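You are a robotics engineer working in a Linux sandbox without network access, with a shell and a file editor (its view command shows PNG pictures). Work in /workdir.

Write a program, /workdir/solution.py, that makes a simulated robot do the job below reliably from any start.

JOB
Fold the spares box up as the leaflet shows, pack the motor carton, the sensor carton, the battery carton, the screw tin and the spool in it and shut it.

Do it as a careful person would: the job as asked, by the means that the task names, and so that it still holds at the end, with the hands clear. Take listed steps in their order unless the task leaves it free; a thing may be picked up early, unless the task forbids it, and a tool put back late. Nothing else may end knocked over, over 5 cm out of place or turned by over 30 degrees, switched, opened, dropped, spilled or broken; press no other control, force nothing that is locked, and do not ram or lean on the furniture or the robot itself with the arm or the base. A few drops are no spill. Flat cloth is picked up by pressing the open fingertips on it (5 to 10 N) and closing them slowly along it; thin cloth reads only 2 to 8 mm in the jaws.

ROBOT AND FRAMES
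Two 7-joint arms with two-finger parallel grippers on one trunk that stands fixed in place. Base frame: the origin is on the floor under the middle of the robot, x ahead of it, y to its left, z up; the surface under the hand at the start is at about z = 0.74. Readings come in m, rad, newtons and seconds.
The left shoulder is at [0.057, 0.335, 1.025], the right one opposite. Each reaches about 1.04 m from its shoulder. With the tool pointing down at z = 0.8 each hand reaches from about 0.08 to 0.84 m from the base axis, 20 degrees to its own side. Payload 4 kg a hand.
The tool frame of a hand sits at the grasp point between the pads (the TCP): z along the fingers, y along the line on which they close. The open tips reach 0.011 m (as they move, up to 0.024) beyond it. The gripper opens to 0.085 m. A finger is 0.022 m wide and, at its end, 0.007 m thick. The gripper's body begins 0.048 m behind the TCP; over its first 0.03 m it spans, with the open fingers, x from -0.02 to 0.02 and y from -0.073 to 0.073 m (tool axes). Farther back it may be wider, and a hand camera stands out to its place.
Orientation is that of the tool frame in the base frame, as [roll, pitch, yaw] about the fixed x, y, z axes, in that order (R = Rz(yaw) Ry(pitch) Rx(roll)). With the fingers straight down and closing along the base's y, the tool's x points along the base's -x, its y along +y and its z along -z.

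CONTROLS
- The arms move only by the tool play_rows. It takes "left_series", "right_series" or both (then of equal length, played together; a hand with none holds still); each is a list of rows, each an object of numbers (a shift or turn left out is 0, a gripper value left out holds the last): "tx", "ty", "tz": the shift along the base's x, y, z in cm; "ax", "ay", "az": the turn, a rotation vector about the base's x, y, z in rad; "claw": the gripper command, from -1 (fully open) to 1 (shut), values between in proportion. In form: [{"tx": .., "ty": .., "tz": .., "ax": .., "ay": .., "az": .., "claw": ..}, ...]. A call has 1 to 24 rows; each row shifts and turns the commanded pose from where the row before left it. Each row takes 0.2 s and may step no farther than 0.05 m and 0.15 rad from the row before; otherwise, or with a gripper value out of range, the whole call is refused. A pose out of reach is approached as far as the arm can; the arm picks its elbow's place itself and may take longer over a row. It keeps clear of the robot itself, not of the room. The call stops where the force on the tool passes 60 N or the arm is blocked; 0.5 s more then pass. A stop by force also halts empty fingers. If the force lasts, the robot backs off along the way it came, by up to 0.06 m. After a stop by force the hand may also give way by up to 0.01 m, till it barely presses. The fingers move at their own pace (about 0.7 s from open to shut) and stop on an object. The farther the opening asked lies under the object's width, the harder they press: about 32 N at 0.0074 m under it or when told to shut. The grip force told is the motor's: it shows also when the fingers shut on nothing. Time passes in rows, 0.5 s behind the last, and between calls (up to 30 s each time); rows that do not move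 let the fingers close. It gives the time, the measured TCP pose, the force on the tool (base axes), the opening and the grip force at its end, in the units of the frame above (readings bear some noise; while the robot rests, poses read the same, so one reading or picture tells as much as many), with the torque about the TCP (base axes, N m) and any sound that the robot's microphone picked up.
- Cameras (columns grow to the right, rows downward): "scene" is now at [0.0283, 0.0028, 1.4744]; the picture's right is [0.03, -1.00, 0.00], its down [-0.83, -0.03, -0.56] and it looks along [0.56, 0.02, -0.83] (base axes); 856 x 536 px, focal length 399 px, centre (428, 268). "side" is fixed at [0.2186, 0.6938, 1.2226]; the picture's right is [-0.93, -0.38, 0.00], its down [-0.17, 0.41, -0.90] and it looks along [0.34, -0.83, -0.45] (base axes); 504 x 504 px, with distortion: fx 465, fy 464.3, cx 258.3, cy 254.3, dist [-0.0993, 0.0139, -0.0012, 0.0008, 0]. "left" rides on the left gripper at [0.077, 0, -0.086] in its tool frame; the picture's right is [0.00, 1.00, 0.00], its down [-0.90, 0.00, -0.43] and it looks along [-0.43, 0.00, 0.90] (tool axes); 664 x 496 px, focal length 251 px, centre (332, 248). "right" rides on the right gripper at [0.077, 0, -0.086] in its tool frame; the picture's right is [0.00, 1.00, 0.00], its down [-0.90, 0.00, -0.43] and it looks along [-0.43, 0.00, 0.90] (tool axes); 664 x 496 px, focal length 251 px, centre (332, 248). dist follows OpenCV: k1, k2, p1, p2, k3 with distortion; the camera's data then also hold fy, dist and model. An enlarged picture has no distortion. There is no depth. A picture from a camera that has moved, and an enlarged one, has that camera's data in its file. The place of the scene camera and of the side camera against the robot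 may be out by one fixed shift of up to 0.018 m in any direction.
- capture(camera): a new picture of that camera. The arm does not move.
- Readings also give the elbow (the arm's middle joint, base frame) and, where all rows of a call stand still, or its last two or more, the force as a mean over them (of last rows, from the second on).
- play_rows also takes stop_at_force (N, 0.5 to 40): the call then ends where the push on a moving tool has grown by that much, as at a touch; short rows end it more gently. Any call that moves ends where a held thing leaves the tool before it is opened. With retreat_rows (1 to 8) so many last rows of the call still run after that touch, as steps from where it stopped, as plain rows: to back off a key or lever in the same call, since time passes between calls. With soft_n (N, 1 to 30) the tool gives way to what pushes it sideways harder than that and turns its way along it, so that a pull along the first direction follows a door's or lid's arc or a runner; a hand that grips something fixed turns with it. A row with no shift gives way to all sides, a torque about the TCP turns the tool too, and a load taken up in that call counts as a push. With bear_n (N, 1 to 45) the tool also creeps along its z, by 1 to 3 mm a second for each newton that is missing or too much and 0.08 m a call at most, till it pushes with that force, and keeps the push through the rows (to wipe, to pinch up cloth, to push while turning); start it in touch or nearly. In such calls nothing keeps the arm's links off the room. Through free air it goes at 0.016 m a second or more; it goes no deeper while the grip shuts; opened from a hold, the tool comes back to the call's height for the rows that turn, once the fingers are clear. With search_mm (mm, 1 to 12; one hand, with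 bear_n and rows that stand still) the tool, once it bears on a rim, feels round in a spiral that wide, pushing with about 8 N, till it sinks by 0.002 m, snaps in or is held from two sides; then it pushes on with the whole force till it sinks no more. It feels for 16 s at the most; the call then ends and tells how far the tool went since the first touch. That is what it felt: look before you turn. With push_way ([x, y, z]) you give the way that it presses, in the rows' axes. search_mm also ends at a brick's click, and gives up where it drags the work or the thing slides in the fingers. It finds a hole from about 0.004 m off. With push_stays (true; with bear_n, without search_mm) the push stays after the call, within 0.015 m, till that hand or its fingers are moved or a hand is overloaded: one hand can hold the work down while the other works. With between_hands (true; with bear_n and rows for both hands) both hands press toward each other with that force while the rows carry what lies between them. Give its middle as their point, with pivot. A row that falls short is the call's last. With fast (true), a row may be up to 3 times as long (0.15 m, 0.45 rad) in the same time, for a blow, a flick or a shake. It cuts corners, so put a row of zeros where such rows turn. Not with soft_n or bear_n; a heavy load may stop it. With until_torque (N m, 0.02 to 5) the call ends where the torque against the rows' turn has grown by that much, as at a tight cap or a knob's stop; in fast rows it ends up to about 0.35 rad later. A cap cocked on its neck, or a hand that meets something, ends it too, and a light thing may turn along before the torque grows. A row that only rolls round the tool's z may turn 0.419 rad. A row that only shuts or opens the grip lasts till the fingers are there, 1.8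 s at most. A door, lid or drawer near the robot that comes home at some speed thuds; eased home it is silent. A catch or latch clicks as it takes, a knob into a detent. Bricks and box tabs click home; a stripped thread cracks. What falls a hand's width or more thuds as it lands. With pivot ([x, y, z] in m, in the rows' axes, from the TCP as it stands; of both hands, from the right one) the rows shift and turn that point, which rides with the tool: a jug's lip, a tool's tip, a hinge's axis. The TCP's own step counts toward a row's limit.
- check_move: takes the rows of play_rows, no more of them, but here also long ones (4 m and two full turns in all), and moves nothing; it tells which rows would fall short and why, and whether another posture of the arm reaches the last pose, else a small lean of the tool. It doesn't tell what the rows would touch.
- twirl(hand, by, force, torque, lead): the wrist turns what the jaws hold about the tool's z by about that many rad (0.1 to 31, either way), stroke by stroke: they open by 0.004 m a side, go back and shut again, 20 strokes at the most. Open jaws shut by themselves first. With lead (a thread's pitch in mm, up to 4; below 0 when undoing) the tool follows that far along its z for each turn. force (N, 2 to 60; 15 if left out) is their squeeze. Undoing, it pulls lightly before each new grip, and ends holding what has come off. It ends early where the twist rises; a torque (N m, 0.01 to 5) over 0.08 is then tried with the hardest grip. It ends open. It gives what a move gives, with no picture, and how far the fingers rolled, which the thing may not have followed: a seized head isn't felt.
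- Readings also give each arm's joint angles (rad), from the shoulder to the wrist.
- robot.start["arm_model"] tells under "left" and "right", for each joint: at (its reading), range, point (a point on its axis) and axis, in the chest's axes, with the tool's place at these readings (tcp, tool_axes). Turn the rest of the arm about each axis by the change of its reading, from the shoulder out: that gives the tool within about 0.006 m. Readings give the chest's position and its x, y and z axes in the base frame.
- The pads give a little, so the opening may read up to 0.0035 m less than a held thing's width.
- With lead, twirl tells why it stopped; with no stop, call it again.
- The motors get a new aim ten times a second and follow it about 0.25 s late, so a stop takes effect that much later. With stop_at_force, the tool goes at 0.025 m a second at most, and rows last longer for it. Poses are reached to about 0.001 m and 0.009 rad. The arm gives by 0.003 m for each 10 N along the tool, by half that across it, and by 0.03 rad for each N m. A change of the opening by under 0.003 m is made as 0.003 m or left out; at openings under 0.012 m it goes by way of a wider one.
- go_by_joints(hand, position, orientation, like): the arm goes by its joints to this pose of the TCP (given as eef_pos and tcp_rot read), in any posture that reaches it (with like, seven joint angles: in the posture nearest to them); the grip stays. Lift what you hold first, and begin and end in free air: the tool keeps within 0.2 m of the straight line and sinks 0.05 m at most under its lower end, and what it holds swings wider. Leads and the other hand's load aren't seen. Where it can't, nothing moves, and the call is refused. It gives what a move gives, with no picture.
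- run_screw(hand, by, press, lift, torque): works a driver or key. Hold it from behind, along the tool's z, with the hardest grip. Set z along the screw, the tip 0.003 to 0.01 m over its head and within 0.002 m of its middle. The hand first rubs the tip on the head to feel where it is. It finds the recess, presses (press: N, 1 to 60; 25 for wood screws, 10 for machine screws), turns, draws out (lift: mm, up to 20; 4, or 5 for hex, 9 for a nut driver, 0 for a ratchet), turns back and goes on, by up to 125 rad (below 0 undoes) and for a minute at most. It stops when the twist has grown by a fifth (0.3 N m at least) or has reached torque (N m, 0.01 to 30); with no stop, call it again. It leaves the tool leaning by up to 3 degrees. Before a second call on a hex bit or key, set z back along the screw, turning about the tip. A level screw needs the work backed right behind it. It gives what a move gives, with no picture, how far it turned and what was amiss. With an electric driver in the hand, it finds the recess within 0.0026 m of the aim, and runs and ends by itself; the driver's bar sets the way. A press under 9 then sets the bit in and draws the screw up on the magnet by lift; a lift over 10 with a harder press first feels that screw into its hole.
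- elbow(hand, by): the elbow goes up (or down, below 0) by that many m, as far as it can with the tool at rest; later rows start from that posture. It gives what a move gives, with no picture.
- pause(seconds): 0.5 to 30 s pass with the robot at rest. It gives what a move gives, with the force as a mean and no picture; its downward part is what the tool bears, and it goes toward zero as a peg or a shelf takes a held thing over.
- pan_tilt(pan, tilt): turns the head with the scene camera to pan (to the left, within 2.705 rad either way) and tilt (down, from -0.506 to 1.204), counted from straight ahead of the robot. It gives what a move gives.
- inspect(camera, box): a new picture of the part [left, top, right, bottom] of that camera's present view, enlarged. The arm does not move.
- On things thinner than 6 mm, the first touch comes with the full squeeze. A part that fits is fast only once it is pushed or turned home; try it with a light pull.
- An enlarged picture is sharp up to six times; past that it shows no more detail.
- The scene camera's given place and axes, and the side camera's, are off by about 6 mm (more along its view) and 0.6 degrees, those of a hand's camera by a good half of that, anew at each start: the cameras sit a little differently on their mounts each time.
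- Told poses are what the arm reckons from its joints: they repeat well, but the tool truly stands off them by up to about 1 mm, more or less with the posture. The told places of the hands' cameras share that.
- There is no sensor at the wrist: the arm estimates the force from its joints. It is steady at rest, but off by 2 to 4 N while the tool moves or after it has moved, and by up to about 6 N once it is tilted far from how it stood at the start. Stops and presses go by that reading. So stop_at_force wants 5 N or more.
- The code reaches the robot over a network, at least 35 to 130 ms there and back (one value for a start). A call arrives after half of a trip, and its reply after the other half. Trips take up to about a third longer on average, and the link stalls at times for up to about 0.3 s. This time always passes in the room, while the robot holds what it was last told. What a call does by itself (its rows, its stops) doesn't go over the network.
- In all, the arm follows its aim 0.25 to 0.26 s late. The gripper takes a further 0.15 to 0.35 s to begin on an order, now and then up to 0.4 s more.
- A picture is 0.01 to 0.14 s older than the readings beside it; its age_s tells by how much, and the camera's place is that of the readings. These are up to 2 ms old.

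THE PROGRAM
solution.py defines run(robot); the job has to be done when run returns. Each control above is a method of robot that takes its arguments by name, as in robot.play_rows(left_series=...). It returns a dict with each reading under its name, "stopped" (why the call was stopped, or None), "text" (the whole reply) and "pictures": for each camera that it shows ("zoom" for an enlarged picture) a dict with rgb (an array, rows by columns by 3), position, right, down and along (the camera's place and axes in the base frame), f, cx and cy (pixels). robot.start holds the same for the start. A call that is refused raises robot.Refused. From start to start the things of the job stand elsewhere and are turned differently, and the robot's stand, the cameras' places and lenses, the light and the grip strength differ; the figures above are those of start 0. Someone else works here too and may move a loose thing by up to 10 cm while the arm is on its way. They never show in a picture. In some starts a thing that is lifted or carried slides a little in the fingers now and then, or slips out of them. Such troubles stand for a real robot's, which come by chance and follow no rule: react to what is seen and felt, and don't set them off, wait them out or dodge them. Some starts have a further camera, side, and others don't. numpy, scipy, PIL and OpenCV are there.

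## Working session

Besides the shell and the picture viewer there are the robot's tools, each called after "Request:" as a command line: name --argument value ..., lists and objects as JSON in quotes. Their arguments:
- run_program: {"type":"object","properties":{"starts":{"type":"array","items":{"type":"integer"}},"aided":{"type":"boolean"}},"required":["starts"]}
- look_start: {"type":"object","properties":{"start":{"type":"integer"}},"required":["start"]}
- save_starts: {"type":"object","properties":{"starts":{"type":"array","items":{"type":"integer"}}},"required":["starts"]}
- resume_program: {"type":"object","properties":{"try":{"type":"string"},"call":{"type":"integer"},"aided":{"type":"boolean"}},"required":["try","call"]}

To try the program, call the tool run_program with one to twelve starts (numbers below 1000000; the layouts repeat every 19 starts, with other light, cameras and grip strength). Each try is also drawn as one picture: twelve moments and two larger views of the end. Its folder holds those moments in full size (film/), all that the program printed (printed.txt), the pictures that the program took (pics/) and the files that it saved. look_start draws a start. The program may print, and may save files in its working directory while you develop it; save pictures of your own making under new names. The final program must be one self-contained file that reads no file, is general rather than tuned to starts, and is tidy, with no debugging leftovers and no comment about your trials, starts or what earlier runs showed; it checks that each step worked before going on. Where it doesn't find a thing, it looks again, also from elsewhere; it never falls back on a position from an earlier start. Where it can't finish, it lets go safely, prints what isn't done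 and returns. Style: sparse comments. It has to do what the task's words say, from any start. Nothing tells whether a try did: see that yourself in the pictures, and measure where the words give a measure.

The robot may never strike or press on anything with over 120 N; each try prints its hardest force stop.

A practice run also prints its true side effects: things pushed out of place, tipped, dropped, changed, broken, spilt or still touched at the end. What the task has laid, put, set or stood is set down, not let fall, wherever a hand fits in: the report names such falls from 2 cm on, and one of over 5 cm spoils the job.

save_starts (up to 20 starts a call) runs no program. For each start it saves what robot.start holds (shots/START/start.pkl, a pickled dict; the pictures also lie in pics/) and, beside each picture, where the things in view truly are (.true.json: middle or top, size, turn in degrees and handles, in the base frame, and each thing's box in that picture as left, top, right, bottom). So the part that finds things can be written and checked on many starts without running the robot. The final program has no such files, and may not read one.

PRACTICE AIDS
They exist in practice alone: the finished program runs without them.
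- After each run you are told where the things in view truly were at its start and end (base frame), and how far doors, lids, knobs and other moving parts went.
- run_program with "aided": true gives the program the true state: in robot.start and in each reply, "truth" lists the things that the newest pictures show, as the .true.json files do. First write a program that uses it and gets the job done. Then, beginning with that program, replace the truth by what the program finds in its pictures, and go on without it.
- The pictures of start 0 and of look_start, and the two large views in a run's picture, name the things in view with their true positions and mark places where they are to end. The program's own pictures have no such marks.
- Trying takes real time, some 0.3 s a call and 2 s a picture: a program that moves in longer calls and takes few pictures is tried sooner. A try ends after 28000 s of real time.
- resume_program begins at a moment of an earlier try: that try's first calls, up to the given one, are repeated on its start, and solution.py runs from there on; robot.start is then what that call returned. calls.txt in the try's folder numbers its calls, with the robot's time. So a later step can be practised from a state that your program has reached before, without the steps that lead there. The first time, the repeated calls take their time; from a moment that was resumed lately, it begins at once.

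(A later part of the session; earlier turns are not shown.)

Request:
run_program --starts '[0,1,2,3,4,5,6,7,8,9]' --aided true

```text
start 0: the program ran to its end; ended at 56 s after 31 calls; force stops 0; side effects: none; picture: runs/037_start0/film.png
truly, at the start (base frame, m): spares box middle [0.458, 0.016, 0.741], turned 162.0 degrees; motor carton middle [0.679, 0.111, 0.75], turned -84.0 degrees; spares box inside top [0.457, 0.014, 0.743], turned 162.0 degrees; sensor carton middle [0.651, 0.209, 0.749], turned -56.0 degrees; battery carton middle [0.687, -0.002, 0.748], turned -51.0 degrees; screw tin middle [0.704, -0.091, 0.748], turned 114.0 degrees; spool middle [0.623, -0.149, 0.749], turned 150.0 degrees; spares box inner wall middle [0.506, 0.163, 0.741], turned to 0.0 degrees (shut 90.0, open 0.0); spares box wall top middle [0.498, 0.137, 0.741], turned to -0.0 degrees (shut 90.0, open 0.0); spares box front wall middle [0.489, 0.111, 0.741], turned to -0.0 degrees (shut 90.0, open 0.0); spares box right front ear middle [0.38, 0.149, 0.741], turned to -0.0 degrees (shut 90.0, open 0.0); spares box lid middle [0.396, -0.171, 0.741], turned to 0.0 degrees (shut 90.0, open 0.0); spares box left lid wing middle [0.496, -0.207, 0.741], turned to 0.0 degrees (shut 90.0, open 0.0); spares box back wall middle [0.426, -0.08, 0.741], turned to -0.0 degrees (shut 90.0, open 0.0); spares box lid flap middle [0.368, -0.257, 0.741], turned to 0.0 degrees (shut 90.0, open 0.0); spares box left back ear middle [0.536, -0.116, 0.741], turned to 0.0 degrees (shut 90.0, open 0.0)
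truly, at the end (base frame, m): spares box middle [0.458, 0.016, 0.741], turned 162.0 degrees; motor carton middle [0.679, 0.111, 0.75], turned -84.0 degrees; spares box inside top [0.457, 0.014, 0.743], turned 162.0 degrees; sensor carton middle [0.651, 0.209, 0.749], turned -56.0 degrees; battery carton middle [0.687, -0.002, 0.748], turned -51.0 degrees; screw tin middle [0.704, -0.091, 0.748], turned 114.0 degrees; spool middle [0.623, -0.149, 0.749], turned 150.0 degrees; lens fluid bottle middle [0.335, -0.358, 0.781], turned -90.0 degrees; flux bottle middle [0.392, -0.358, 0.772], turned -90.0 degrees; alcohol bottle middle [0.453, -0.358, 0.786], turned -90.0 degrees; glue remover bottle middle [0.515, -0.358, 0.777], turned -90.0 degrees; cleaning caddy middle [0.42, -0.55, 0.754], turned -90.0 degrees; spares box lid flap middle [0.368, -0.257, 0.741], turned to 0.0 degrees (shut 90.0, open 0.0); contact cleaner bottle middle [0.575, -0.358, 0.79], turned -90.0 degrees; spares box left lid wing middle [0.496, -0.207, 0.741], turned to 0.0 degrees (shut 90.0, open 0.0); spares box lid middle [0.396, -0.171, 0.741], turned to 0.0 degrees (shut 90.0, open 0.0)
truly, parts that move: spares box inner wall turns from 90 (shut) to 0 (open) degrees: 0 at the start, 0 to 0 on the way, 0 at the end; spares box wall top turns from 90 (shut) to 0 (open) degrees: -0 at the start, -0 to -0 on the way, -0 at the end; spares box front wall turns from 90 (shut) to 0 (open) degrees: -0 at the start, -0 to -0 on the way, -0 at the end; spares box right front ear turns from 90 (shut) to 0 (open) degrees: -0 at the start, -0 to -0 on the way, -0 at the end; spares box lid turns from 90 (shut) to 0 (open) degrees: 0 at the start, 0 to 0 on the way, 0 at the end; spares box left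 lid wing turns from 90 (shut) to 0 (open) degrees: 0 at the start, 0 to 0 on the way, 0 at the end; spares box back wall turns from 90 (shut) to 0 (open) degrees: -0 at the start, -0 to -0 on the way, -0 at the end; spares box lid flap turns from 90 (shut) to 0 (open) degrees: 0 at the start, 0 to 0 on the way, 0 at the end
[0.458, 0.016, 0.741] 162.0 [np.float64(457.6), np.float64(16.4), np.float64(162.4)] [np.float64(0.89), np.float64(0.93), np.float64(0.87), np.float64(0.78), np.float64(0.77), np.float64(0.89), np.float64(0.81)]
44.19142699241638 [array([0.092 , 0.431 , 1.4318]), array([ 0.0908, -0.434 ,  1.4312])]

start 1: the program ran to its end; ended at 56 s after 31 calls; force stops 0; side effects: none; picture: runs/037_start1/film.png
truly, at the start (base frame, m): spares box middle [0.382, -0.108, 0.741], turned -1.0 degrees; motor carton middle [0.587, 0.038, 0.75], turned 0.0 degrees; spares box inside top [0.382, -0.106, 0.743], turned -1.0 degrees; sensor carton middle [0.613, 0.122, 0.749], turned -84.0 degrees; battery carton middle [0.629, -0.086, 0.748], turned -96.0 degrees; screw tin middle [0.678, 0.04, 0.748], turned 67.0 degrees; spool middle [0.582, -0.202, 0.749], turned -131.0 degrees; spares box right front ear middle [0.496, -0.212, 0.741], turned to -0.0 degrees (shut 90.0, open 0.0); contact cleaner bottle middle [0.525, -0.408, 0.79], turned -90.0 degrees; spares box wall top middle [0.38, -0.236, 0.741], turned to -0.0 degrees (shut 90.0, open 0.0); spares box inner wall middle [0.38, -0.263, 0.741], turned to 0.0 degrees (shut 90.0, open 0.0); spares box front wall middle [0.381, -0.209, 0.741], turned to -0.0 degrees (shut 90.0, open 0.0); glue remover bottle middle [0.465, -0.408, 0.777], turned -90.0 degrees; alcohol bottle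 middle [0.403, -0.408, 0.786], turned -90.0 degrees; spares box right lid wing middle [0.489, 0.09, 0.741], turned to 0.0 degrees (shut 90.0, open 0.0); spares box right side middle [0.497, -0.109, 0.741], turned to 0.0 degrees (shut 90.0, open 0.0)
truly, at the end (base frame, m): spares box middle [0.382, -0.108, 0.741], turned -1.0 degrees; motor carton middle [0.587, 0.038, 0.75], turned 0.0 degrees; spares box inside top [0.382, -0.106, 0.743], turned -1.0 degrees; sensor carton middle [0.613, 0.122, 0.749], turned -84.0 degrees; battery carton middle [0.629, -0.086, 0.748], turned -96.0 degrees; screw tin middle [0.678, 0.04, 0.748], turned 67.0 degrees; spool middle [0.582, -0.202, 0.749], turned -131.0 degrees; alcohol bottle middle [0.403, -0.408, 0.786], turned -90.0 degrees; flux bottle middle [0.342, -0.408, 0.772], turned -90.0 degrees; lens fluid bottle middle [0.285, -0.408, 0.781], turned -90.0 degrees; glue remover bottle middle [0.465, -0.408, 0.777], turned -90.0 degrees; contact cleaner bottle middle [0.525, -0.408, 0.79], turned -90.0 degrees; spares box inner wall middle [0.38, -0.263, 0.741], turned to 0.0 degrees (shut 90.0, open 0.0); spares box wall top middle [0.38, -0.236, 0.741], turned to -0.0 degrees (shut 90.0, open 0.0); main controller module middle [0.525, 0.497, 0.746], turned -90.0 degrees; cleaning caddy middle [0.37, -0.6, 0.754], turned -90.0 degrees
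truly, parts that move: spares box right front ear turns from 90 (shut) to 0 (open) degrees: -0 at the start, -0 to -0 on the way, -0 at the end; spares box wall top turns from 90 (shut) to 0 (open) degrees: -0 at the start, -0 to -0 on the way, -0 at the end; spares box inner wall turns from 90 (shut) to 0 (open) degrees: 0 at the start, 0 to 0 on the way, 0 at the end; spares box front wall turns from 90 (shut) to 0 (open) degrees: -0 at the start, -0 to -0 on the way, -0 at the end; spares box right lid wing turns from 90 (shut) to 0 (open) degrees: 0 at the start, 0 to 0 on the way, 0 at the end; spares box right side turns from 90 (shut) to 0 (open) degrees: 0 at the start, 0 to 0 on the way, 0 at the end; spares box left front ear turns from 90 (shut) to 0 (open) degrees: -0 at the start, -0 to -0 on the way, -0 at the end; spares box back wall turns from 90 (shut) to 0 (open) degrees: -0 at the start, -0 to -0 on the way, -0 at the end
[0.382, -0.108, 0.741] -1.0 [np.float64(382.1), np.float64(-108.3), np.float64(-0.3)] [np.float64(0.88), np.float64(0.78), np.float64(0.9), np.float64(0.9), np.float64(0.93), np.float64(0.89), np.float64(0.85)]
43.78370499610901 [array([0.0898, 0.4331, 1.4321]), array([ 0.091 , -0.4331,  1.4319])]

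start 2: the program ran to its end; ended at 54 s after 31 calls; force stops 0; side effects: none; picture: runs/037_start2/film.png
truly, at the start (base frame, m): spares box middle [0.499, -0.05, 0.741], turned 156.0 degrees; motor carton middle [0.72, 0.259, 0.75], turned -94.0 degrees; spares box inside top [0.498, -0.052, 0.743], turned 156.0 degrees; sensor carton middle [0.73, 0.048, 0.749], turned -54.0 degrees; battery carton middle [0.678, -0.126, 0.748], turned 63.0 degrees; screw tin middle [0.734, -0.035, 0.748], turned 5.0 degrees; spool middle [0.775, -0.115, 0.749], turned 84.0 degrees; spares box left lid wing middle [0.515, -0.275, 0.741], turned to 0.0 degrees (shut 90.0, open 0.0); spares box lid middle [0.419, -0.23, 0.741], turned to -0.0 degrees (shut 90.0, open 0.0); spares box right front ear middle [0.434, 0.09, 0.741], turned to -0.0 degrees (shut 90.0, open 0.0); spares box inner wall middle [0.561, 0.091, 0.741], turned to -0.0 degrees (shut 90.0, open 0.0); alcohol bottle middle [0.503, -0.408, 0.786], turned -90.0 degrees; spares box left back ear middle [0.564, -0.189, 0.741], turned to 0.0 degrees (shut 90.0, open 0.0); spares box back wall middle [0.458, -0.143, 0.741], turned to -0.0 degrees (shut 90.0, open 0.0); spares box wall top middle [0.55, 0.067, 0.741], turned to -0.0 degrees (shut 90.0, open 0.0); flux bottle middle [0.442, -0.408, 0.772], turned -90.0 degrees
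truly, at the end (base frame, m): spares box middle [0.499, -0.05, 0.741], turned 156.0 degrees; motor carton middle [0.72, 0.259, 0.75], turned -94.0 degrees; spares box inside top [0.498, -0.052, 0.743], turned 156.0 degrees; sensor carton middle [0.73, 0.048, 0.749], turned -54.0 degrees; battery carton middle [0.678, -0.126, 0.748], turned 63.0 degrees; screw tin middle [0.734, -0.035, 0.748], turned 5.0 degrees; spool middle [0.775, -0.115, 0.749], turned 84.0 degrees; lens fluid bottle middle [0.385, -0.408, 0.781], turned -90.0 degrees; flux bottle middle [0.442, -0.408, 0.772], turned -90.0 degrees; alcohol bottle middle [0.503, -0.408, 0.786], turned -90.0 degrees; spares box lid flap middle [0.383, -0.313, 0.741], turned to 0.0 degrees (shut 90.0, open 0.0); glue remover bottle middle [0.565, -0.408, 0.777], turned -90.0 degrees; spares box lid middle [0.419, -0.23, 0.741], turned to -0.0 degrees (shut 90.0, open 0.0); spares box left lid wing middle [0.515, -0.275, 0.741], turned to 0.0 degrees (shut 90.0, open 0.0); cleaning caddy middle [0.47, -0.6, 0.754], turned -90.0 degrees; spares box right lid wing middle [0.322, -0.19, 0.741], turned to 0.0 degrees (shut 90.0, open 0.0)
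truly, parts that move: spares box left lid wing turns from 90 (shut) to 0 (open) degrees: 0 at the start, 0 to 0 on the way, 0 at the end; spares box lid turns from 90 (shut) to 0 (open) degrees: -0 at the start, -0 to -0 on the way, -0 at the end; spares box right front ear turns from 90 (shut) to 0 (open) degrees: -0 at the start, -0 to -0 on the way, -0 at the end; spares box inner wall turns from 90 (shut) to 0 (open) degrees: -0 at the start, -0 to -0 on the way, -0 at the end; spares box left back ear turns from 90 (shut) to 0 (open) degrees: 0 at the start, 0 to 0 on the way, 0 at the end; spares box back wall turns from 90 (shut) to 0 (open) degrees: -0 at the start, -0 to -0 on the way, -0 at the end; spares box wall top turns from 90 (shut) to 0 (open) degrees: -0 at the start, -0 to -0 on the way, -0 at the end; spares box lid flap turns from 90 (shut) to 0 (open) degrees: 0 at the start, 0 to 0 on the way, 0 at the end
[0.499, -0.05, 0.741] 156.0 [np.float64(497.8), np.float64(-50.4), np.float64(156.8)] [np.float64(0.88), np.float64(0.84), np.float64(0.75), np.float64(0.72), np.float64(0.86), np.float64(0.88), np.float64(0.88)]
43.25380802154541 [array([0.092 , 0.4309, 1.4321]), array([ 0.0919, -0.431 ,  1.4319])]

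start 3: the program ran to its end; ended at 55 s after 31 calls; force stops 0; side effects: none; picture: runs/037_start3/film.png
truly, at the start (base frame, m): spares box middle [0.549, 0.092, 0.741], turned -168.0 degrees; motor carton middle [0.756, 0.037, 0.75], turned 105.0 degrees; spares box inside top [0.55, 0.091, 0.743], turned -168.0 degrees; sensor carton middle [0.778, 0.203, 0.749], turned 153.0 degrees; battery carton middle [0.803, 0.264, 0.748], turned -177.0 degrees; screw tin middle [0.769, -0.209, 0.748], turned 179.0 degrees; spool middle [0.803, -0.042, 0.749], turned 91.0 degrees; alcohol bottle middle [0.553, -0.308, 0.786], turned -90.0 degrees; spares box right lid wing middle [0.488, -0.125, 0.741], turned to 0.0 degrees (shut 90.0, open 0.0); flux bottle middle [0.492, -0.308, 0.772], turned -90.0 degrees; lens fluid bottle middle [0.435, -0.308, 0.781], turned -90.0 degrees; spares box lid flap middle [0.61, -0.189, 0.741], turned to 0.0 degrees (shut 90.0, open 0.0); glue remover bottle middle [0.615, -0.308, 0.777], turned -90.0 degrees; spares box lid middle [0.591, -0.1, 0.741], turned to 0.0 degrees (shut 90.0, open 0.0); contact cleaner bottle middle [0.675, -0.308, 0.79], turned -90.0 degrees; spares box right back ear middle [0.458, -0.03, 0.741], turned to 0.0 degrees (shut 90.0, open 0.0)
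truly, at the end (base frame, m): spares box middle [0.549, 0.092, 0.741], turned -168.0 degrees; motor carton middle [0.756, 0.037, 0.75], turned 105.0 degrees; spares box inside top [0.55, 0.091, 0.743], turned -168.0 degrees; sensor carton middle [0.778, 0.203, 0.749], turned 153.0 degrees; battery carton middle [0.803, 0.264, 0.748], turned -177.0 degrees; screw tin middle [0.769, -0.209, 0.748], turned 179.0 degrees; spool middle [0.803, -0.042, 0.749], turned 91.0 degrees; lens fluid bottle middle [0.435, -0.308, 0.781], turned -90.0 degrees; flux bottle middle [0.492, -0.308, 0.772], turned -90.0 degrees; alcohol bottle middle [0.553, -0.308, 0.786], turned -90.0 degrees; cleaning caddy middle [0.52, -0.5, 0.754], turned -90.0 degrees; spares box inner wall middle [0.517, 0.244, 0.741], turned to 0.0 degrees (shut 90.0, open 0.0); glue remover bottle middle [0.615, -0.308, 0.777], turned -90.0 degrees; spares box right front ear middle [0.415, 0.168, 0.741], turned to -0.0 degrees (shut 90.0, open 0.0); spares box wall top middle [0.523, 0.218, 0.741], turned to -0.0 degrees (shut 90.0, open 0.0); spares box front wall middle [0.528, 0.191, 0.741], turned to -0.0 degrees (shut 90.0, open 0.0)
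truly, parts that move: spares box right lid wing turns from 90 (shut) to 0 (open) degrees: 0 at the start, 0 to 0 on the way, 0 at the end; spares box lid flap turns from 90 (shut) to 0 (open) degrees: 0 at the start, 0 to 0 on the way, 0 at the end; spares box lid turns from 90 (shut) to 0 (open) degrees: 0 at the start, 0 to 0 on the way, 0 at the end; spares box right back ear turns from 90 (shut) to 0 (open) degrees: 0 at the start, 0 to 0 on the way, 0 at the end; spares box inner wall turns from 90 (shut) to 0 (open) degrees: 0 at the start, 0 to 0 on the way, 0 at the end; spares box right front ear turns from 90 (shut) to 0 (open) degrees: -0 at the start, -0 to -0 on the way, -0 at the end; spares box wall top turns from 90 (shut) to 0 (open) degrees: -0 at the start, -0 to -0 on the way, -0 at the end; spares box front wall turns from 90 (shut) to 0 (open) degrees: -0 at the start, -0 to -0 on the way, -0 at the end
[0.549, 0.092, 0.741] -168.0 [np.float64(549.6), np.float64(92.8), np.float64(192.0)] [np.float64(0.89), np.float64(0.92), np.float64(0.89), np.float64(0.85), np.float64(0.93), np.float64(0.82), np.float64(0.87)]
44.02323770523071 [array([0.0939, 0.432 , 1.4321]), array([ 0.0911, -0.432 ,  1.4321])]

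start 4: the program ran to its end; ended at 55 s after 31 calls; force stops 0; side effects: none; picture: runs/037_start4/film.png
truly, at the start (base frame, m): spares box middle [0.456, 0.058, 0.741], turned 157.0 degrees; motor carton middle [0.654, 0.188, 0.75], turned -143.0 degrees; spares box inside top [0.455, 0.057, 0.743], turned 157.0 degrees; sensor carton middle [0.571, 0.232, 0.749], turned -31.0 degrees; battery carton middle [0.647, 0.064, 0.748], turned 14.0 degrees; screw tin middle [0.593, -0.129, 0.748], turned 22.0 degrees; spool middle [0.565, -0.299, 0.749], turned 84.0 degrees; spares box left lid wing middle [0.476, -0.166, 0.741], turned to 0.0 degrees (shut 90.0, open 0.0); spares box left back ear middle [0.524, -0.079, 0.741], turned to 0.0 degrees (shut 90.0, open 0.0); spares box lid middle [0.38, -0.123, 0.741], turned to 0.0 degrees (shut 90.0, open 0.0); contact cleaner bottle middle [0.525, -0.408, 0.79], turned -90.0 degrees; spares box lid flap middle [0.345, -0.207, 0.741], turned to 0.0 degrees (shut 90.0, open 0.0); spares box inner wall middle [0.515, 0.201, 0.741], turned to 0.0 degrees (shut 90.0, open 0.0); spares box wall top middle [0.505, 0.176, 0.741], turned to 0.0 degrees (shut 90.0, open 0.0); spares box front wall middle [0.494, 0.151, 0.741], turned to -0.0 degrees (shut 90.0, open 0.0); glue remover bottle middle [0.465, -0.408, 0.777], turned -90.0 degrees
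truly, at the end (base frame, m): spares box middle [0.456, 0.058, 0.741], turned 157.0 degrees; motor carton middle [0.654, 0.188, 0.75], turned -143.0 degrees; spares box inside top [0.455, 0.057, 0.743], turned 157.0 degrees; sensor carton middle [0.571, 0.232, 0.749], turned -31.0 degrees; battery carton middle [0.647, 0.064, 0.748], turned 14.0 degrees; screw tin middle [0.593, -0.129, 0.748], turned 22.0 degrees; spool middle [0.565, -0.299, 0.749], turned 84.0 degrees; alcohol bottle middle [0.403, -0.408, 0.786], turned -90.0 degrees; flux bottle middle [0.342, -0.408, 0.772], turned -90.0 degrees; lens fluid bottle middle [0.285, -0.408, 0.781], turned -90.0 degrees; glue remover bottle middle [0.465, -0.408, 0.777], turned -90.0 degrees; contact cleaner bottle middle [0.525, -0.408, 0.79], turned -90.0 degrees; main controller module middle [0.525, 0.497, 0.746], turned -90.0 degrees; cleaning caddy middle [0.37, -0.6, 0.754], turned -90.0 degrees; spares box lid flap middle [0.345, -0.207, 0.741], turned to 0.0 degrees (shut 90.0, open 0.0); spares box right front ear middle [0.388, 0.197, 0.741], turned to -0.0 degrees (shut 90.0, open 0.0)
truly, parts that move: spares box left lid wing turns from 90 (shut) to 0 (open) degrees: 0 at the start, 0 to 0 on the way, 0 at the end; spares box left back ear turns from 90 (shut) to 0 (open) degrees: 0 at the start, 0 to 0 on the way, 0 at the end; spares box lid turns from 90 (shut) to 0 (open) degrees: 0 at the start, 0 to 0 on the way, 0 at the end; spares box lid flap turns from 90 (shut) to 0 (open) degrees: 0 at the start, 0 to 0 on the way, 0 at the end; spares box inner wall turns from 90 (shut) to 0 (open) degrees: 0 at the start, 0 to 0 on the way, 0 at the end; spares box wall top turns from 90 (shut) to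 0 (open) degrees: 0 at the start, 0 to 0 on the way, 0 at the end; spares box front wall turns from 90 (shut) to 0 (open) degrees: -0 at the start, -0 to -0 on the way, -0 at the end; spares box right front ear turns from 90 (shut) to 0 (open) degrees: -0 at the start, -0 to -0 on the way, -0 at the end
[0.456, 0.058, 0.741] 157.0 [np.float64(456.1), np.float64(58.9), np.float64(157.6)] [np.float64(0.87), np.float64(0.93), np.float64(0.87), np.float64(0.88), np.float64(0.88), np.float64(0.83), np.float64(0.85)]
44.90268516540527 [array([0.092 , 0.4311, 1.4319]), array([ 0.091 , -0.4322,  1.4319])]

start 5: the program ran to its end; ended at 55 s after 31 calls; force stops 0; side effects: none; picture: runs/037_start5/film.png
truly, at the start (base frame, m): spares box middle [0.385, 0.132, 0.741], turned -171.0 degrees; motor carton middle [0.58, 0.267, 0.75], turned 94.0 degrees; spares box inside top [0.385, 0.13, 0.743], turned -171.0 degrees; sensor carton middle [0.632, 0.085, 0.749], turned 19.0 degrees; battery carton middle [0.603, -0.121, 0.748], turned -153.0 degrees; screw tin middle [0.608, -0.055, 0.748], turned -101.0 degrees; spool middle [0.622, 0.011, 0.749], turned 171.0 degrees; spares box left front ear middle [0.483, 0.251, 0.741], turned to -0.0 degrees (shut 90.0, open 0.0); spares box left side middle [0.499, 0.15, 0.741], turned to 0.0 degrees (shut 90.0, open 0.0); spares box front wall middle [0.369, 0.231, 0.741], turned to -0.0 degrees (shut 90.0, open 0.0); spares box wall top middle [0.364, 0.258, 0.741], turned to -0.0 degrees (shut 90.0, open 0.0); spares box inner wall middle [0.36, 0.285, 0.741], turned to 0.0 degrees (shut 90.0, open 0.0); alcohol bottle middle [0.403, -0.308, 0.786], turned -90.0 degrees; spares box lid flap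 middle [0.431, -0.152, 0.741], turned to 0.0 degrees (shut 90.0, open 0.0); spares box left back ear middle [0.515, 0.051, 0.741], turned to 0.0 degrees (shut 90.0, open 0.0); glue remover bottle middle [0.465, -0.308, 0.777], turned -90.0 degrees
truly, at the end (base frame, m): spares box middle [0.385, 0.132, 0.741], turned -171.0 degrees; motor carton middle [0.58, 0.267, 0.75], turned 94.0 degrees; spares box inside top [0.385, 0.13, 0.743], turned -171.0 degrees; sensor carton middle [0.632, 0.085, 0.749], turned 19.0 degrees; battery carton middle [0.603, -0.121, 0.748], turned -153.0 degrees; screw tin middle [0.608, -0.055, 0.748], turned -101.0 degrees; spool middle [0.622, 0.011, 0.749], turned 171.0 degrees; alcohol bottle middle [0.403, -0.308, 0.786], turned -90.0 degrees; flux bottle middle [0.342, -0.308, 0.772], turned -90.0 degrees; lens fluid bottle middle [0.285, -0.308, 0.781], turned -90.0 degrees; glue remover bottle middle [0.465, -0.308, 0.777], turned -90.0 degrees; cleaning caddy middle [0.37, -0.5, 0.754], turned -90.0 degrees; contact cleaner bottle middle [0.525, -0.308, 0.79], turned -90.0 degrees; spares box inner wall middle [0.36, 0.285, 0.741], turned to 0.0 degrees (shut 90.0, open 0.0); spares box wall top middle [0.364, 0.258, 0.741], turned to -0.0 degrees (shut 90.0, open 0.0); spares box front wall middle [0.369, 0.231, 0.741], turned to -0.0 degrees (shut 90.0, open 0.0)
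truly, parts that move: spares box left front ear turns from 90 (shut) to 0 (open) degrees: -0 at the start, -0 to -0 on the way, -0 at the end; spares box left side turns from 90 (shut) to 0 (open) degrees: 0 at the start, 0 to 0 on the way, 0 at the end; spares box front wall turns from 90 (shut) to 0 (open) degrees: -0 at the start, -0 to -0 on the way, -0 at the end; spares box wall top turns from 90 (shut) to 0 (open) degrees: -0 at the start, -0 to -0 on the way, -0 at the end; spares box inner wall turns from 90 (shut) to 0 (open) degrees: 0 at the start, 0 to 0 on the way, 0 at the end; spares box lid flap turns from 90 (shut) to 0 (open) degrees: 0 at the start, 0 to 0 on the way, 0 at the end; spares box left back ear turns from 90 (shut) to 0 (open) degrees: 0 at the start, 0 to 0 on the way, 0 at the end; spares box right front ear turns from 90 (shut) to 0 (open) degrees: -0 at the start, -0 to -0 on the way, -0 at the end
[0.385, 0.132, 0.741] -171.0 [np.float64(384.1), np.float64(132.3), np.float64(189.5)] [np.float64(0.86), np.float64(0.89), np.float64(0.87), np.float64(0.8), np.float64(0.79), np.float64(0.86), np.float64(0.82)]
44.485615253448486 [array([0.0922, 0.436 , 1.431 ]), array([ 0.091 , -0.4319,  1.432 ])]

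start 6: the program crashed; ended at 12 s after 9 calls; force stops 0; side effects: none; picture: runs/037_start6/film.png
truly, at the start (base frame, m): spares box middle [0.462, 0.166, 0.741], turned 155.0 degrees; motor carton middle [0.696, 0.207, 0.75], turned -146.0 degrees; spares box inside top [0.461, 0.165, 0.743], turned 155.0 degrees; sensor carton middle [0.651, 0.087, 0.749], turned 83.0 degrees; battery carton middle [0.651, 0.005, 0.748], turned 98.0 degrees; screw tin middle [0.709, 0.028, 0.748], turned -99.0 degrees; spool middle [0.639, -0.131, 0.749], turned 13.0 degrees; spares box inner wall middle [0.528, 0.307, 0.741], turned to -0.0 degrees (shut 90.0, open 0.0); spares box wall top middle [0.517, 0.282, 0.741], turned to -0.0 degrees (shut 90.0, open 0.0); spares box front wall middle [0.505, 0.258, 0.741], turned to -0.0 degrees (shut 90.0, open 0.0); spares box right front ear middle [0.401, 0.308, 0.741], turned to -0.0 degrees (shut 90.0, open 0.0); spares box left front ear middle [0.61, 0.21, 0.741], turned to -0.0 degrees (shut 90.0, open 0.0); alcohol bottle middle [0.453, -0.258, 0.786], turned -90.0 degrees; flux bottle middle [0.392, -0.258, 0.772], turned -90.0 degrees; glue remover bottle middle [0.515, -0.258, 0.777], turned -90.0 degrees; lens fluid bottle middle [0.335, -0.258, 0.781], turned -90.0 degrees
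truly, at the end (base frame, m): spares box middle [0.462, 0.166, 0.741], turned 155.0 degrees; motor carton middle [0.696, 0.207, 0.75], turned -146.0 degrees; spares box inside top [0.461, 0.165, 0.743], turned 155.0 degrees; sensor carton middle [0.651, 0.087, 0.749], turned 83.0 degrees; battery carton middle [0.651, 0.005, 0.748], turned 98.0 degrees; screw tin middle [0.709, 0.028, 0.748], turned -99.0 degrees; spool middle [0.639, -0.131, 0.749], turned 13.0 degrees; spares box front wall middle [0.505, 0.258, 0.741], turned to -0.0 degrees (shut 90.0, open 0.0); spares box wall top middle [0.517, 0.282, 0.741], turned to -0.0 degrees (shut 90.0, open 0.0); spares box left side middle [0.567, 0.117, 0.741], turned to 0.0 degrees (shut 90.0, open 0.0); spares box inner wall middle [0.528, 0.307, 0.741], turned to -0.0 degrees (shut 90.0, open 0.0); spares box left front ear middle [0.61, 0.21, 0.741], turned to -0.0 degrees (shut 90.0, open 0.0); spares box right side middle [0.357, 0.216, 0.741], turned to 0.0 degrees (shut 90.0, open 0.0); spares box back wall middle [0.419, 0.075, 0.741], turned to -0.0 degrees (shut 90.0, open 0.0); spares box right front ear middle [0.401, 0.308, 0.741], turned to -0.0 degrees (shut 90.0, open 0.0); spares box left back ear middle [0.524, 0.027, 0.741], turned to 0.0 degrees (shut 90.0, open 0.0)
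truly, parts that move: spares box inner wall turns from 90 (shut) to 0 (open) degrees: -0 at the start, -0 to -0 on the way, -0 at the end; spares box wall top turns from 90 (shut) to 0 (open) degrees: -0 at the start, -0 to -0 on the way, -0 at the end; spares box front wall turns from 90 (shut) to 0 (open) degrees: -0 at the start, -0 to -0 on the way, -0 at the end; spares box right front ear turns from 90 (shut) to 0 (open) degrees: -0 at the start, -0 to -0 on the way, -0 at the end; spares box left front ear turns from 90 (shut) to 0 (open) degrees: -0 at the start, -0 to -0 on the way, -0 at the end; spares box right side turns from 90 (shut) to 0 (open) degrees: 0 at the start, 0 to 0 on the way, 0 at the end; spares box left side turns from 90 (shut) to 0 (open) degrees: 0 at the start, 0 to 0 on the way, 0 at the end; spares box back wall turns from 90 (shut) to 0 (open) degrees: -0 at the start, -0 to -0 on the way, -0 at the end
Traceback (most recent call last):
  File "solution.py", line 562, in run
    J=Job(robot); t=time.time(); J.survey(); T={t['name']:t for t in robot.start['truth']}
                                 ~~~~~~~~^^
  File "solution.py", line 552, in survey
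    hand.travel(hand.pose(self.world(spot), -Z, swing, OPEN))
    ~~~~~~~~~~~^^^^^^^^^^^^^^^^^^^^^^^^^^^^^^^^^^^^^^^^^^^^^^
  File "solution.py", line 447, in travel
    self.go(self.route(goal, height), 48)
    ~~~~~~~^^^^^^^^^^^^^^^^^^^^^^^^^^^^^^
  File "solution.py", line 444, in go
    return self.arms.move({self: poses}, step, **options)
           ~~~~~~~~~~~~~~^^^^^^^^^^^^^^^^^^^^^^^^^^^^^^^^
  File "solution.py", line 493, in move
    raise Failed('a pose was out of reach')
<run_path>.Failed: a pose was out of reach

start 7: the program ran to its end; ended at 55 s after 31 calls; force stops 0; side effects: none; picture: runs/037_start7/film.png
truly, at the start (base frame, m): spares box middle [0.45, 0.058, 0.741], turned -6.0 degrees; motor carton middle [0.677, 0.179, 0.75], turned -5.0 degrees; spares box inside top [0.45, 0.059, 0.743], turned -6.0 degrees; sensor carton middle [0.756, 0.062, 0.749], turned -44.0 degrees; battery carton middle [0.755, 0.192, 0.748], turned -159.0 degrees; screw tin middle [0.678, -0.095, 0.748], turned 50.0 degrees; spool middle [0.602, -0.22, 0.749], turned -152.0 degrees; alcohol bottle middle [0.503, -0.408, 0.786], turned -90.0 degrees; spares box back wall middle [0.46, 0.158, 0.741], turned to -0.0 degrees (shut 90.0, open 0.0); spares box inner wall middle [0.434, -0.097, 0.741], turned to 0.0 degrees (shut 90.0, open 0.0); spares box left back ear middle [0.345, 0.169, 0.741], turned to 0.0 degrees (shut 90.0, open 0.0); glue remover bottle middle [0.565, -0.408, 0.777], turned -90.0 degrees; spares box lid middle [0.469, 0.253, 0.741], turned to -0.0 degrees (shut 90.0, open 0.0); spares box wall top middle [0.437, -0.07, 0.741], turned to 0.0 degrees (shut 90.0, open 0.0); flux bottle middle [0.442, -0.408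, 0.772], turned -90.0 degrees; contact cleaner bottle middle [0.625, -0.408, 0.79], turned -90.0 degrees
truly, at the end (base frame, m): spares box middle [0.45, 0.058, 0.741], turned -6.0 degrees; motor carton middle [0.677, 0.179, 0.75], turned -5.0 degrees; spares box inside top [0.45, 0.059, 0.743], turned -6.0 degrees; sensor carton middle [0.756, 0.062, 0.749], turned -44.0 degrees; battery carton middle [0.755, 0.192, 0.748], turned -159.0 degrees; screw tin middle [0.678, -0.095, 0.748], turned 50.0 degrees; spool middle [0.602, -0.22, 0.749], turned -152.0 degrees; lens fluid bottle middle [0.385, -0.408, 0.781], turned -90.0 degrees; flux bottle middle [0.442, -0.408, 0.772], turned -90.0 degrees; alcohol bottle middle [0.503, -0.408, 0.786], turned -90.0 degrees; spares box lid flap middle [0.478, 0.343, 0.741], turned to -0.0 degrees (shut 90.0, open 0.0); spares box left lid wing middle [0.365, 0.266, 0.741], turned to 0.0 degrees (shut 90.0, open 0.0); glue remover bottle middle [0.565, -0.408, 0.777], turned -90.0 degrees; spares box lid middle [0.469, 0.253, 0.741], turned to -0.0 degrees (shut 90.0, open 0.0); cleaning caddy middle [0.47, -0.6, 0.754], turned -90.0 degrees; contact cleaner bottle middle [0.625, -0.408, 0.79], turned -90.0 degrees
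truly, parts that move: spares box back wall turns from 90 (shut) to 0 (open) degrees: -0 at the start, -0 to -0 on the way, -0 at the end; spares box inner wall turns from 90 (shut) to 0 (open) degrees: 0 at the start, 0 to 0 on the way, 0 at the end; spares box left back ear turns from 90 (shut) to 0 (open) degrees: 0 at the start, 0 to 0 on the way, 0 at the end; spares box lid turns from 90 (shut) to 0 (open) degrees: -0 at the start, -0 to -0 on the way, -0 at the end; spares box wall top turns from 90 (shut) to 0 (open) degrees: 0 at the start, 0 to 0 on the way, 0 at the end; spares box lid flap turns from 90 (shut) to 0 (open) degrees: -0 at the start, -0 to -0 on the way, -0 at the end; spares box left lid wing turns from 90 (shut) to 0 (open) degrees: 0 at the start, 0 to 0 on the way, 0 at the end; spares box front wall turns from 90 (shut) to 0 (open) degrees: -0 at the start, -0 to -0 on the way, -0 at the end
[0.45, 0.058, 0.741] -6.0 [np.float64(448.8), np.float64(57.3), np.float64(353.9)] [np.float64(0.88), np.float64(0.94), np.float64(0.9), np.float64(0.94), np.float64(0.91), np.float64(0.84), np.float64(0.84)]
45.05649662017822 [array([0.0929, 0.4341, 1.431 ]), array([ 0.0931, -0.433 ,  1.4319])]

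start 8: the program ran to its end; ended at 56 s after 31 calls; force stops 0; side effects: none; picture: runs/037_start8/film.png
truly, at the start (base frame, m): spares box middle [0.449, -0.02, 0.741], turned -175.0 degrees; motor carton middle [0.63, 0.137, 0.75], turned 104.0 degrees; spares box inside top [0.449, -0.021, 0.743], turned -175.0 degrees; sensor carton middle [0.701, 0.12, 0.749], turned 98.0 degrees; battery carton middle [0.721, 0.0, 0.748], turned -137.0 degrees; screw tin middle [0.724, -0.151, 0.748], turned 96.0 degrees; spool middle [0.65, -0.246, 0.749], turned -31.0 degrees; spares box lid middle [0.465, -0.215, 0.741], turned to 0.0 degrees (shut 90.0, open 0.0); spares box left lid wing middle [0.57, -0.21, 0.741], turned to 0.0 degrees (shut 90.0, open 0.0); spares box back wall middle [0.457, -0.12, 0.741], turned to -0.0 degrees (shut 90.0, open 0.0); spares box left back ear middle [0.572, -0.11, 0.741], turned to 0.0 degrees (shut 90.0, open 0.0); spares box lid flap middle [0.473, -0.306, 0.741], turned to 0.0 degrees (shut 90.0, open 0.0); spares box right lid wing middle [0.36, -0.227, 0.741], turned to 0.0 degrees (shut 90.0, open 0.0); contact cleaner bottle middle [0.575, -0.408, 0.79], turned -90.0 degrees; spares box inner wall middle [0.437, 0.135, 0.741], turned to 0.0 degrees (shut 90.0, open 0.0); glue remover bottle middle [0.515, -0.408, 0.777], turned -90.0 degrees
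truly, at the end (base frame, m): spares box middle [0.449, -0.02, 0.741], turned -175.0 degrees; motor carton middle [0.63, 0.137, 0.75], turned 104.0 degrees; spares box inside top [0.449, -0.021, 0.743], turned -175.0 degrees; sensor carton middle [0.701, 0.12, 0.749], turned 98.0 degrees; battery carton middle [0.721, 0.0, 0.748], turned -137.0 degrees; screw tin middle [0.724, -0.151, 0.748], turned 96.0 degrees; spool middle [0.65, -0.246, 0.749], turned -31.0 degrees; lens fluid bottle middle [0.335, -0.408, 0.781], turned -90.0 degrees; flux bottle middle [0.392, -0.408, 0.772], turned -90.0 degrees; alcohol bottle middle [0.453, -0.408, 0.786], turned -90.0 degrees; glue remover bottle middle [0.515, -0.408, 0.777], turned -90.0 degrees; spares box lid flap middle [0.473, -0.306, 0.741], turned to 0.0 degrees (shut 90.0, open 0.0); contact cleaner bottle middle [0.575, -0.408, 0.79], turned -90.0 degrees; spares box right lid wing middle [0.36, -0.227, 0.741], turned to 0.0 degrees (shut 90.0, open 0.0); cleaning caddy middle [0.42, -0.6, 0.754], turned -90.0 degrees; spares box lid middle [0.465, -0.215, 0.741], turned to 0.0 degrees (shut 90.0, open 0.0)
truly, parts that move: spares box lid turns from 90 (shut) to 0 (open) degrees: 0 at the start, 0 to 0 on the way, 0 at the end; spares box left lid wing turns from 90 (shut) to 0 (open) degrees: 0 at the start, 0 to 0 on the way, 0 at the end; spares box back wall turns from 90 (shut) to 0 (open) degrees: -0 at the start, -0 to -0 on the way, -0 at the end; spares box left back ear turns from 90 (shut) to 0 (open) degrees: 0 at the start, 0 to 0 on the way, 0 at the end; spares box lid flap turns from 90 (shut) to 0 (open) degrees: 0 at the start, 0 to 0 on the way, 0 at the end; spares box right lid wing turns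 from 90 (shut) to 0 (open) degrees: 0 at the start, 0 to 0 on the way, 0 at the end; spares box inner wall turns from 90 (shut) to 0 (open) degrees: 0 at the start, 0 to 0 on the way, 0 at the end; spares box front wall turns from 90 (shut) to 0 (open) degrees: -0 at the start, -0 to -0 on the way, -0 at the end
[0.449, -0.02, 0.741] -175.0 [np.float64(449.7), np.float64(-20.3), np.float64(185.3)] [np.float64(0.88), np.float64(0.76), np.float64(0.86), np.float64(0.71), np.float64(0.9), np.float64(0.86), np.float64(0.8)]
42.67796993255615 [array([0.091 , 0.4309, 1.4322]), array([ 0.089 , -0.43  ,  1.4333])]

start 9: the program ran to its end; ended at 57 s after 31 calls; force stops 0; side effects: none; picture: runs/037_start9/film.png
truly, at the start (base frame, m): spares box middle [0.44, -0.064, 0.741], turned -163.0 degrees; motor carton middle [0.709, 0.141, 0.75], turned 155.0 degrees; spares box inside top [0.441, -0.065, 0.743], turned -163.0 degrees; sensor carton middle [0.661, -0.013, 0.749], turned -153.0 degrees; battery carton middle [0.591, 0.09, 0.748], turned 91.0 degrees; screw tin middle [0.691, -0.127, 0.748], turned -35.0 degrees; spool middle [0.672, -0.346, 0.749], turned 116.0 degrees; spares box lid middle [0.499, -0.251, 0.741], turned to 0.0 degrees (shut 90.0, open 0.0); spares box left front ear middle [0.52, 0.069, 0.741], turned to -0.0 degrees (shut 90.0, open 0.0); spares box right lid wing middle [0.399, -0.285, 0.741], turned to 0.0 degrees (shut 90.0, open 0.0); spares box back wall middle [0.47, -0.16, 0.741], turned to -0.0 degrees (shut 90.0, open 0.0); spares box lid flap middle [0.526, -0.338, 0.741], turned to 0.0 degrees (shut 90.0, open 0.0); spares box left lid wing middle [0.6, -0.222, 0.741], turned to 0.0 degrees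 (shut 90.0, open 0.0); spares box inner wall middle [0.394, 0.084, 0.741], turned to 0.0 degrees (shut 90.0, open 0.0); spares box right back ear middle [0.36, -0.194, 0.741], turned to 0.0 degrees (shut 90.0, open 0.0); spares box wall top middle [0.402, 0.059, 0.741], turned to -0.0 degrees (shut 90.0, open 0.0)
truly, at the end (base frame, m): spares box middle [0.44, -0.064, 0.741], turned -163.0 degrees; motor carton middle [0.709, 0.141, 0.75], turned 155.0 degrees; spares box inside top [0.441, -0.065, 0.743], turned -163.0 degrees; sensor carton middle [0.661, -0.013, 0.749], turned -153.0 degrees; battery carton middle [0.591, 0.09, 0.748], turned 91.0 degrees; screw tin middle [0.691, -0.127, 0.748], turned -35.0 degrees; spool middle [0.672, -0.346, 0.749], turned 116.0 degrees; lens fluid bottle middle [0.335, -0.458, 0.781], turned -90.0 degrees; flux bottle middle [0.392, -0.458, 0.772], turned -90.0 degrees; alcohol bottle middle [0.453, -0.458, 0.786], turned -90.0 degrees; glue remover bottle middle [0.515, -0.458, 0.777], turned -90.0 degrees; spares box right lid wing middle [0.399, -0.285, 0.741], turned to 0.0 degrees (shut 90.0, open 0.0); contact cleaner bottle middle [0.575, -0.458, 0.79], turned -90.0 degrees; spares box lid flap middle [0.526, -0.338, 0.741], turned to 0.0 degrees (shut 90.0, open 0.0); spares box lid middle [0.499, -0.251, 0.741], turned to 0.0 degrees (shut 90.0, open 0.0); spares box right back ear middle [0.36, -0.194, 0.741], turned to 0.0 degrees (shut 90.0, open 0.0)
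truly, parts that move: spares box lid turns from 90 (shut) to 0 (open) degrees: 0 at the start, 0 to 0 on the way, 0 at the end; spares box left front ear turns from 90 (shut) to 0 (open) degrees: -0 at the start, -0 to -0 on the way, -0 at the end; spares box right lid wing turns from 90 (shut) to 0 (open) degrees: 0 at the start, 0 to 0 on the way, 0 at the end; spares box back wall turns from 90 (shut) to 0 (open) degrees: -0 at the start, -0 to -0 on the way, -0 at the end; spares box lid flap turns from 90 (shut) to 0 (open) degrees: 0 at the start, 0 to 0 on the way, 0 at the end; spares box left lid wing turns from 90 (shut) to 0 (open) degrees: 0 at the start, 0 to 0 on the way, 0 at the end; spares box inner wall turns from 90 (shut) to 0 (open) degrees: 0 at the start, 0 to 0 on the way, 0 at the end; spares box right back ear turns from 90 (shut) to 0 (open) degrees: 0 at the start, 0 to 0 on the way, 0 at the end
[0.44, -0.064, 0.741] -163.0 [np.float64(439.1), np.float64(-62.4), np.float64(196.7)] [np.float64(0.87), np.float64(0.68), np.float64(0.58), np.float64(0.47), np.float64(0.89), np.float64(0.87), np.float64(0.77)]
46.17862033843994 [array([0.0931, 0.431 , 1.4319]), array([ 0.092, -0.433,  1.432])]
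```

```bash
cd /workdir; cat runs/037_start6/calls.txt; python3 - <<'EOF'
import pickle
for s in range(19):
    S=pickle.load(open(f'shots/{s}/start.pkl','rb')); print(s,S['left_joint angles'],S['right_joint angles'],S['left_eef_pos'],S['left_tcp_rot'])
print([(j['range']) for j in S['arm_model']['left']['joints']] if 'joints' in S['arm_model']['left'] else S['arm_model']['left'])
EOF
```

```text
1 2.8 s play_rows
2 3.9 s pan_tilt
3 5.0 s pause
4 5.2 s capture
5 5.9 s inspect
6 8.3 s play_rows
7 9.4 s pause
8 9.6 s capture
9 12.1 s play_rows
0 [-0.497, 0.565, -1.021, 1.477, 0.483, 1.37, 2.592] [-0.136, 0.323, -0.777, 1.494, 0.227, 1.415, 2.492] [0.5099, 0.2765, 1.0143] [-3.14, 0.0, -3.14]
1 [0.003, 0.525, -0.588, 1.351, 0.29, 1.351, 2.55] [-0.456, 0.553, -1.042, 1.585, 0.494, 1.292, 2.48] [0.5195, 0.1596, 1.014] [3.141, 0.0, -3.14]
2 [-0.218, 0.438, -0.646, 1.562, 0.272, 1.232, 2.667] [-0.466, 0.529, -1.077, 1.504, 0.469, 1.386, 2.501] [0.4907, 0.2325, 0.9956] [-3.14, 0.0, -3.14]
3 [-0.023, 0.374, -0.403, 1.377, 0.145, 1.419, 2.765] [-0.187, 0.578, -0.822, 1.475, 0.431, 1.274, 2.461] [0.4974, 0.219, 1.0618] [3.141, 0.0, -3.139]
4 [-0.073, 0.436, -0.569, 1.347, 0.232, 1.424, 2.655] [-0.241, 0.553, -0.88, 1.447, 0.429, 1.34, 2.478] [0.5058, 0.1982, 1.0538] [3.141, 0.0, -3.14]
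5 [-0.133, 0.396, -0.489, 1.576, 0.194, 1.218, 2.751] [-0.154, 0.323, -0.784, 1.538, 0.23, 1.375, 2.494] [0.488, 0.2385, 0.9971] [-3.142, 0.0, -3.141]
6 [0.492, 0.504, 0.819, 1.562, -0.382, 1.243, -2.752] [-0.054, 0.351, -0.717, 1.506, 0.234, 1.368, 2.459] [0.5237, 0.3453, 0.9782] [-3.142, 0.001, 3.142]
7 [-0.08, 0.288, -0.668, 1.491, 0.178, 1.424, 2.546] [-0.297, 0.487, -0.895, 1.382, 0.377, 1.447, 2.555] [0.4285, 0.1664, 1.0752] [-3.141, 0.0, -3.141]
8 [-0.099, 0.421, -0.555, 1.414, 0.222, 1.37, 2.681] [-0.234, 0.569, -0.888, 1.449, 0.445, 1.333, 2.461] [0.5008, 0.2101, 1.0398] [3.142, 0.002, 3.142]
9 [0.093, 0.56, -0.511, 1.342, 0.271, 1.307, 2.532] [-0.44, 0.48, -0.93, 1.595, 0.398, 1.269, 2.587] [0.5259, 0.136, 0.9933] [-3.14, 0.0, -3.14]
10 [-0.674, 0.461, -1.19, 1.531, 0.429, 1.44, 2.608] [-0.089, 0.541, -0.702, 1.396, 0.349, 1.332, 2.517] [0.462, 0.2856, 1.057] [3.141, 0.002, 3.14]
11 [-0.309, 0.321, -0.632, 1.485, 0.19, 1.396, 2.81] [-0.475, 0.749, -1.089, 1.384, 0.66, 1.396, 2.532] [0.4727, 0.2683, 1.0623] [-3.14, 0.002, 3.142]
12 [0.07, 0.511, -0.48, 1.346, 0.236, 1.342, 2.59] [-0.658, 0.642, -1.405, 1.539, 0.634, 1.496, 2.381] [0.5204, 0.1564, 1.0135] [3.14, 0.0, 3.142]
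13 [0.061, 0.333, -0.571, 1.477, 0.182, 1.384, 2.501] [-0.412, 0.485, -0.916, 1.58, 0.398, 1.278, 2.578] [0.4384, 0.1381, 1.057] [-3.141, 0.0, 3.141]
14 [0.597, 0.414, 1.22, 1.485, -0.387, 1.51, -2.525] [0.185, 0.358, -0.475, 1.395, 0.162, 1.429, 2.484] [0.4697, 0.4163, 1.077] [3.14, 0.002, -3.142]
15 [-0.188, 0.478, -0.714, 1.459, 0.316, 1.321, 2.592] [-0.442, 0.574, -1.169, 1.408, 0.525, 1.496, 2.438] [0.5022, 0.2076, 1.0154] [-3.142, 0.0, -3.14]
16 [-0.052, 0.534, -0.696, 1.3, 0.339, 1.422, 2.519] [-0.227, 0.539, -0.89, 1.367, 0.414, 1.426, 2.489] [0.5197, 0.161, 1.0355] [3.14, 0.002, -3.141]
17 [-0.466, 0.501, -1.031, 1.518, 0.435, 1.37, 2.543] [-0.393, 0.552, -1.108, 1.365, 0.489, 1.515, 2.468] [0.4837, 0.2476, 1.0272] [3.141, 0.0, 3.141]
18 [-0.522, 0.852, -1.297, 1.372, 0.815, 1.501, 2.421] [-0.291, 0.572, -0.97, 1.438, 0.473, 1.375, 2.45] [0.5597, 0.2841, 0.9798] [3.142, 0.001, -3.14]
{'at': [-0.52168, 0.85242, -1.29765, 1.37165, 0.8142, 1.50046, 2.42042], 'range': [[-3.05433, 3.05433], [-2.19911, 2.19911], [-3.05433, 3.05433], [0.03491, 2.53073], [-3.05433, 3.05433], [-2.04204, 2.04204], [-3.05433, 3.05433]], 'point': [[0.06, 0.33, -0.1284], [0.0573, 0.3347, 0.0], [0.1915, 0.4191, 0.1385], [0.3262, 0.4946, 0.2815], [0.4799, 0.3541, 0.2718], [0.5593, 0.2843, 0.2645], [0.5595, 0.2841, 0.097]], 'axis': [[0.0, 0.0, -1.0], [-0.4984, 0.867, 0.0], [0.6528, 0.3752, 0.6581], [0.415, 0.5497, -0.725], [0.7505, -0.6573, -0.0689], [0.6589, 0.7522, 0.0007], [0.0015, -0.0005, -1.0]], 'slides': [False, False, False, False, False, False, False], 'tcp': [0.5597, 0.284, -0.045], 'tool_axes': [[-1.0, -0.0019, -0.0015], [-0.0019, 1.0, -0.0005], [0.0015, -0.0005, -1.0]]}
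```

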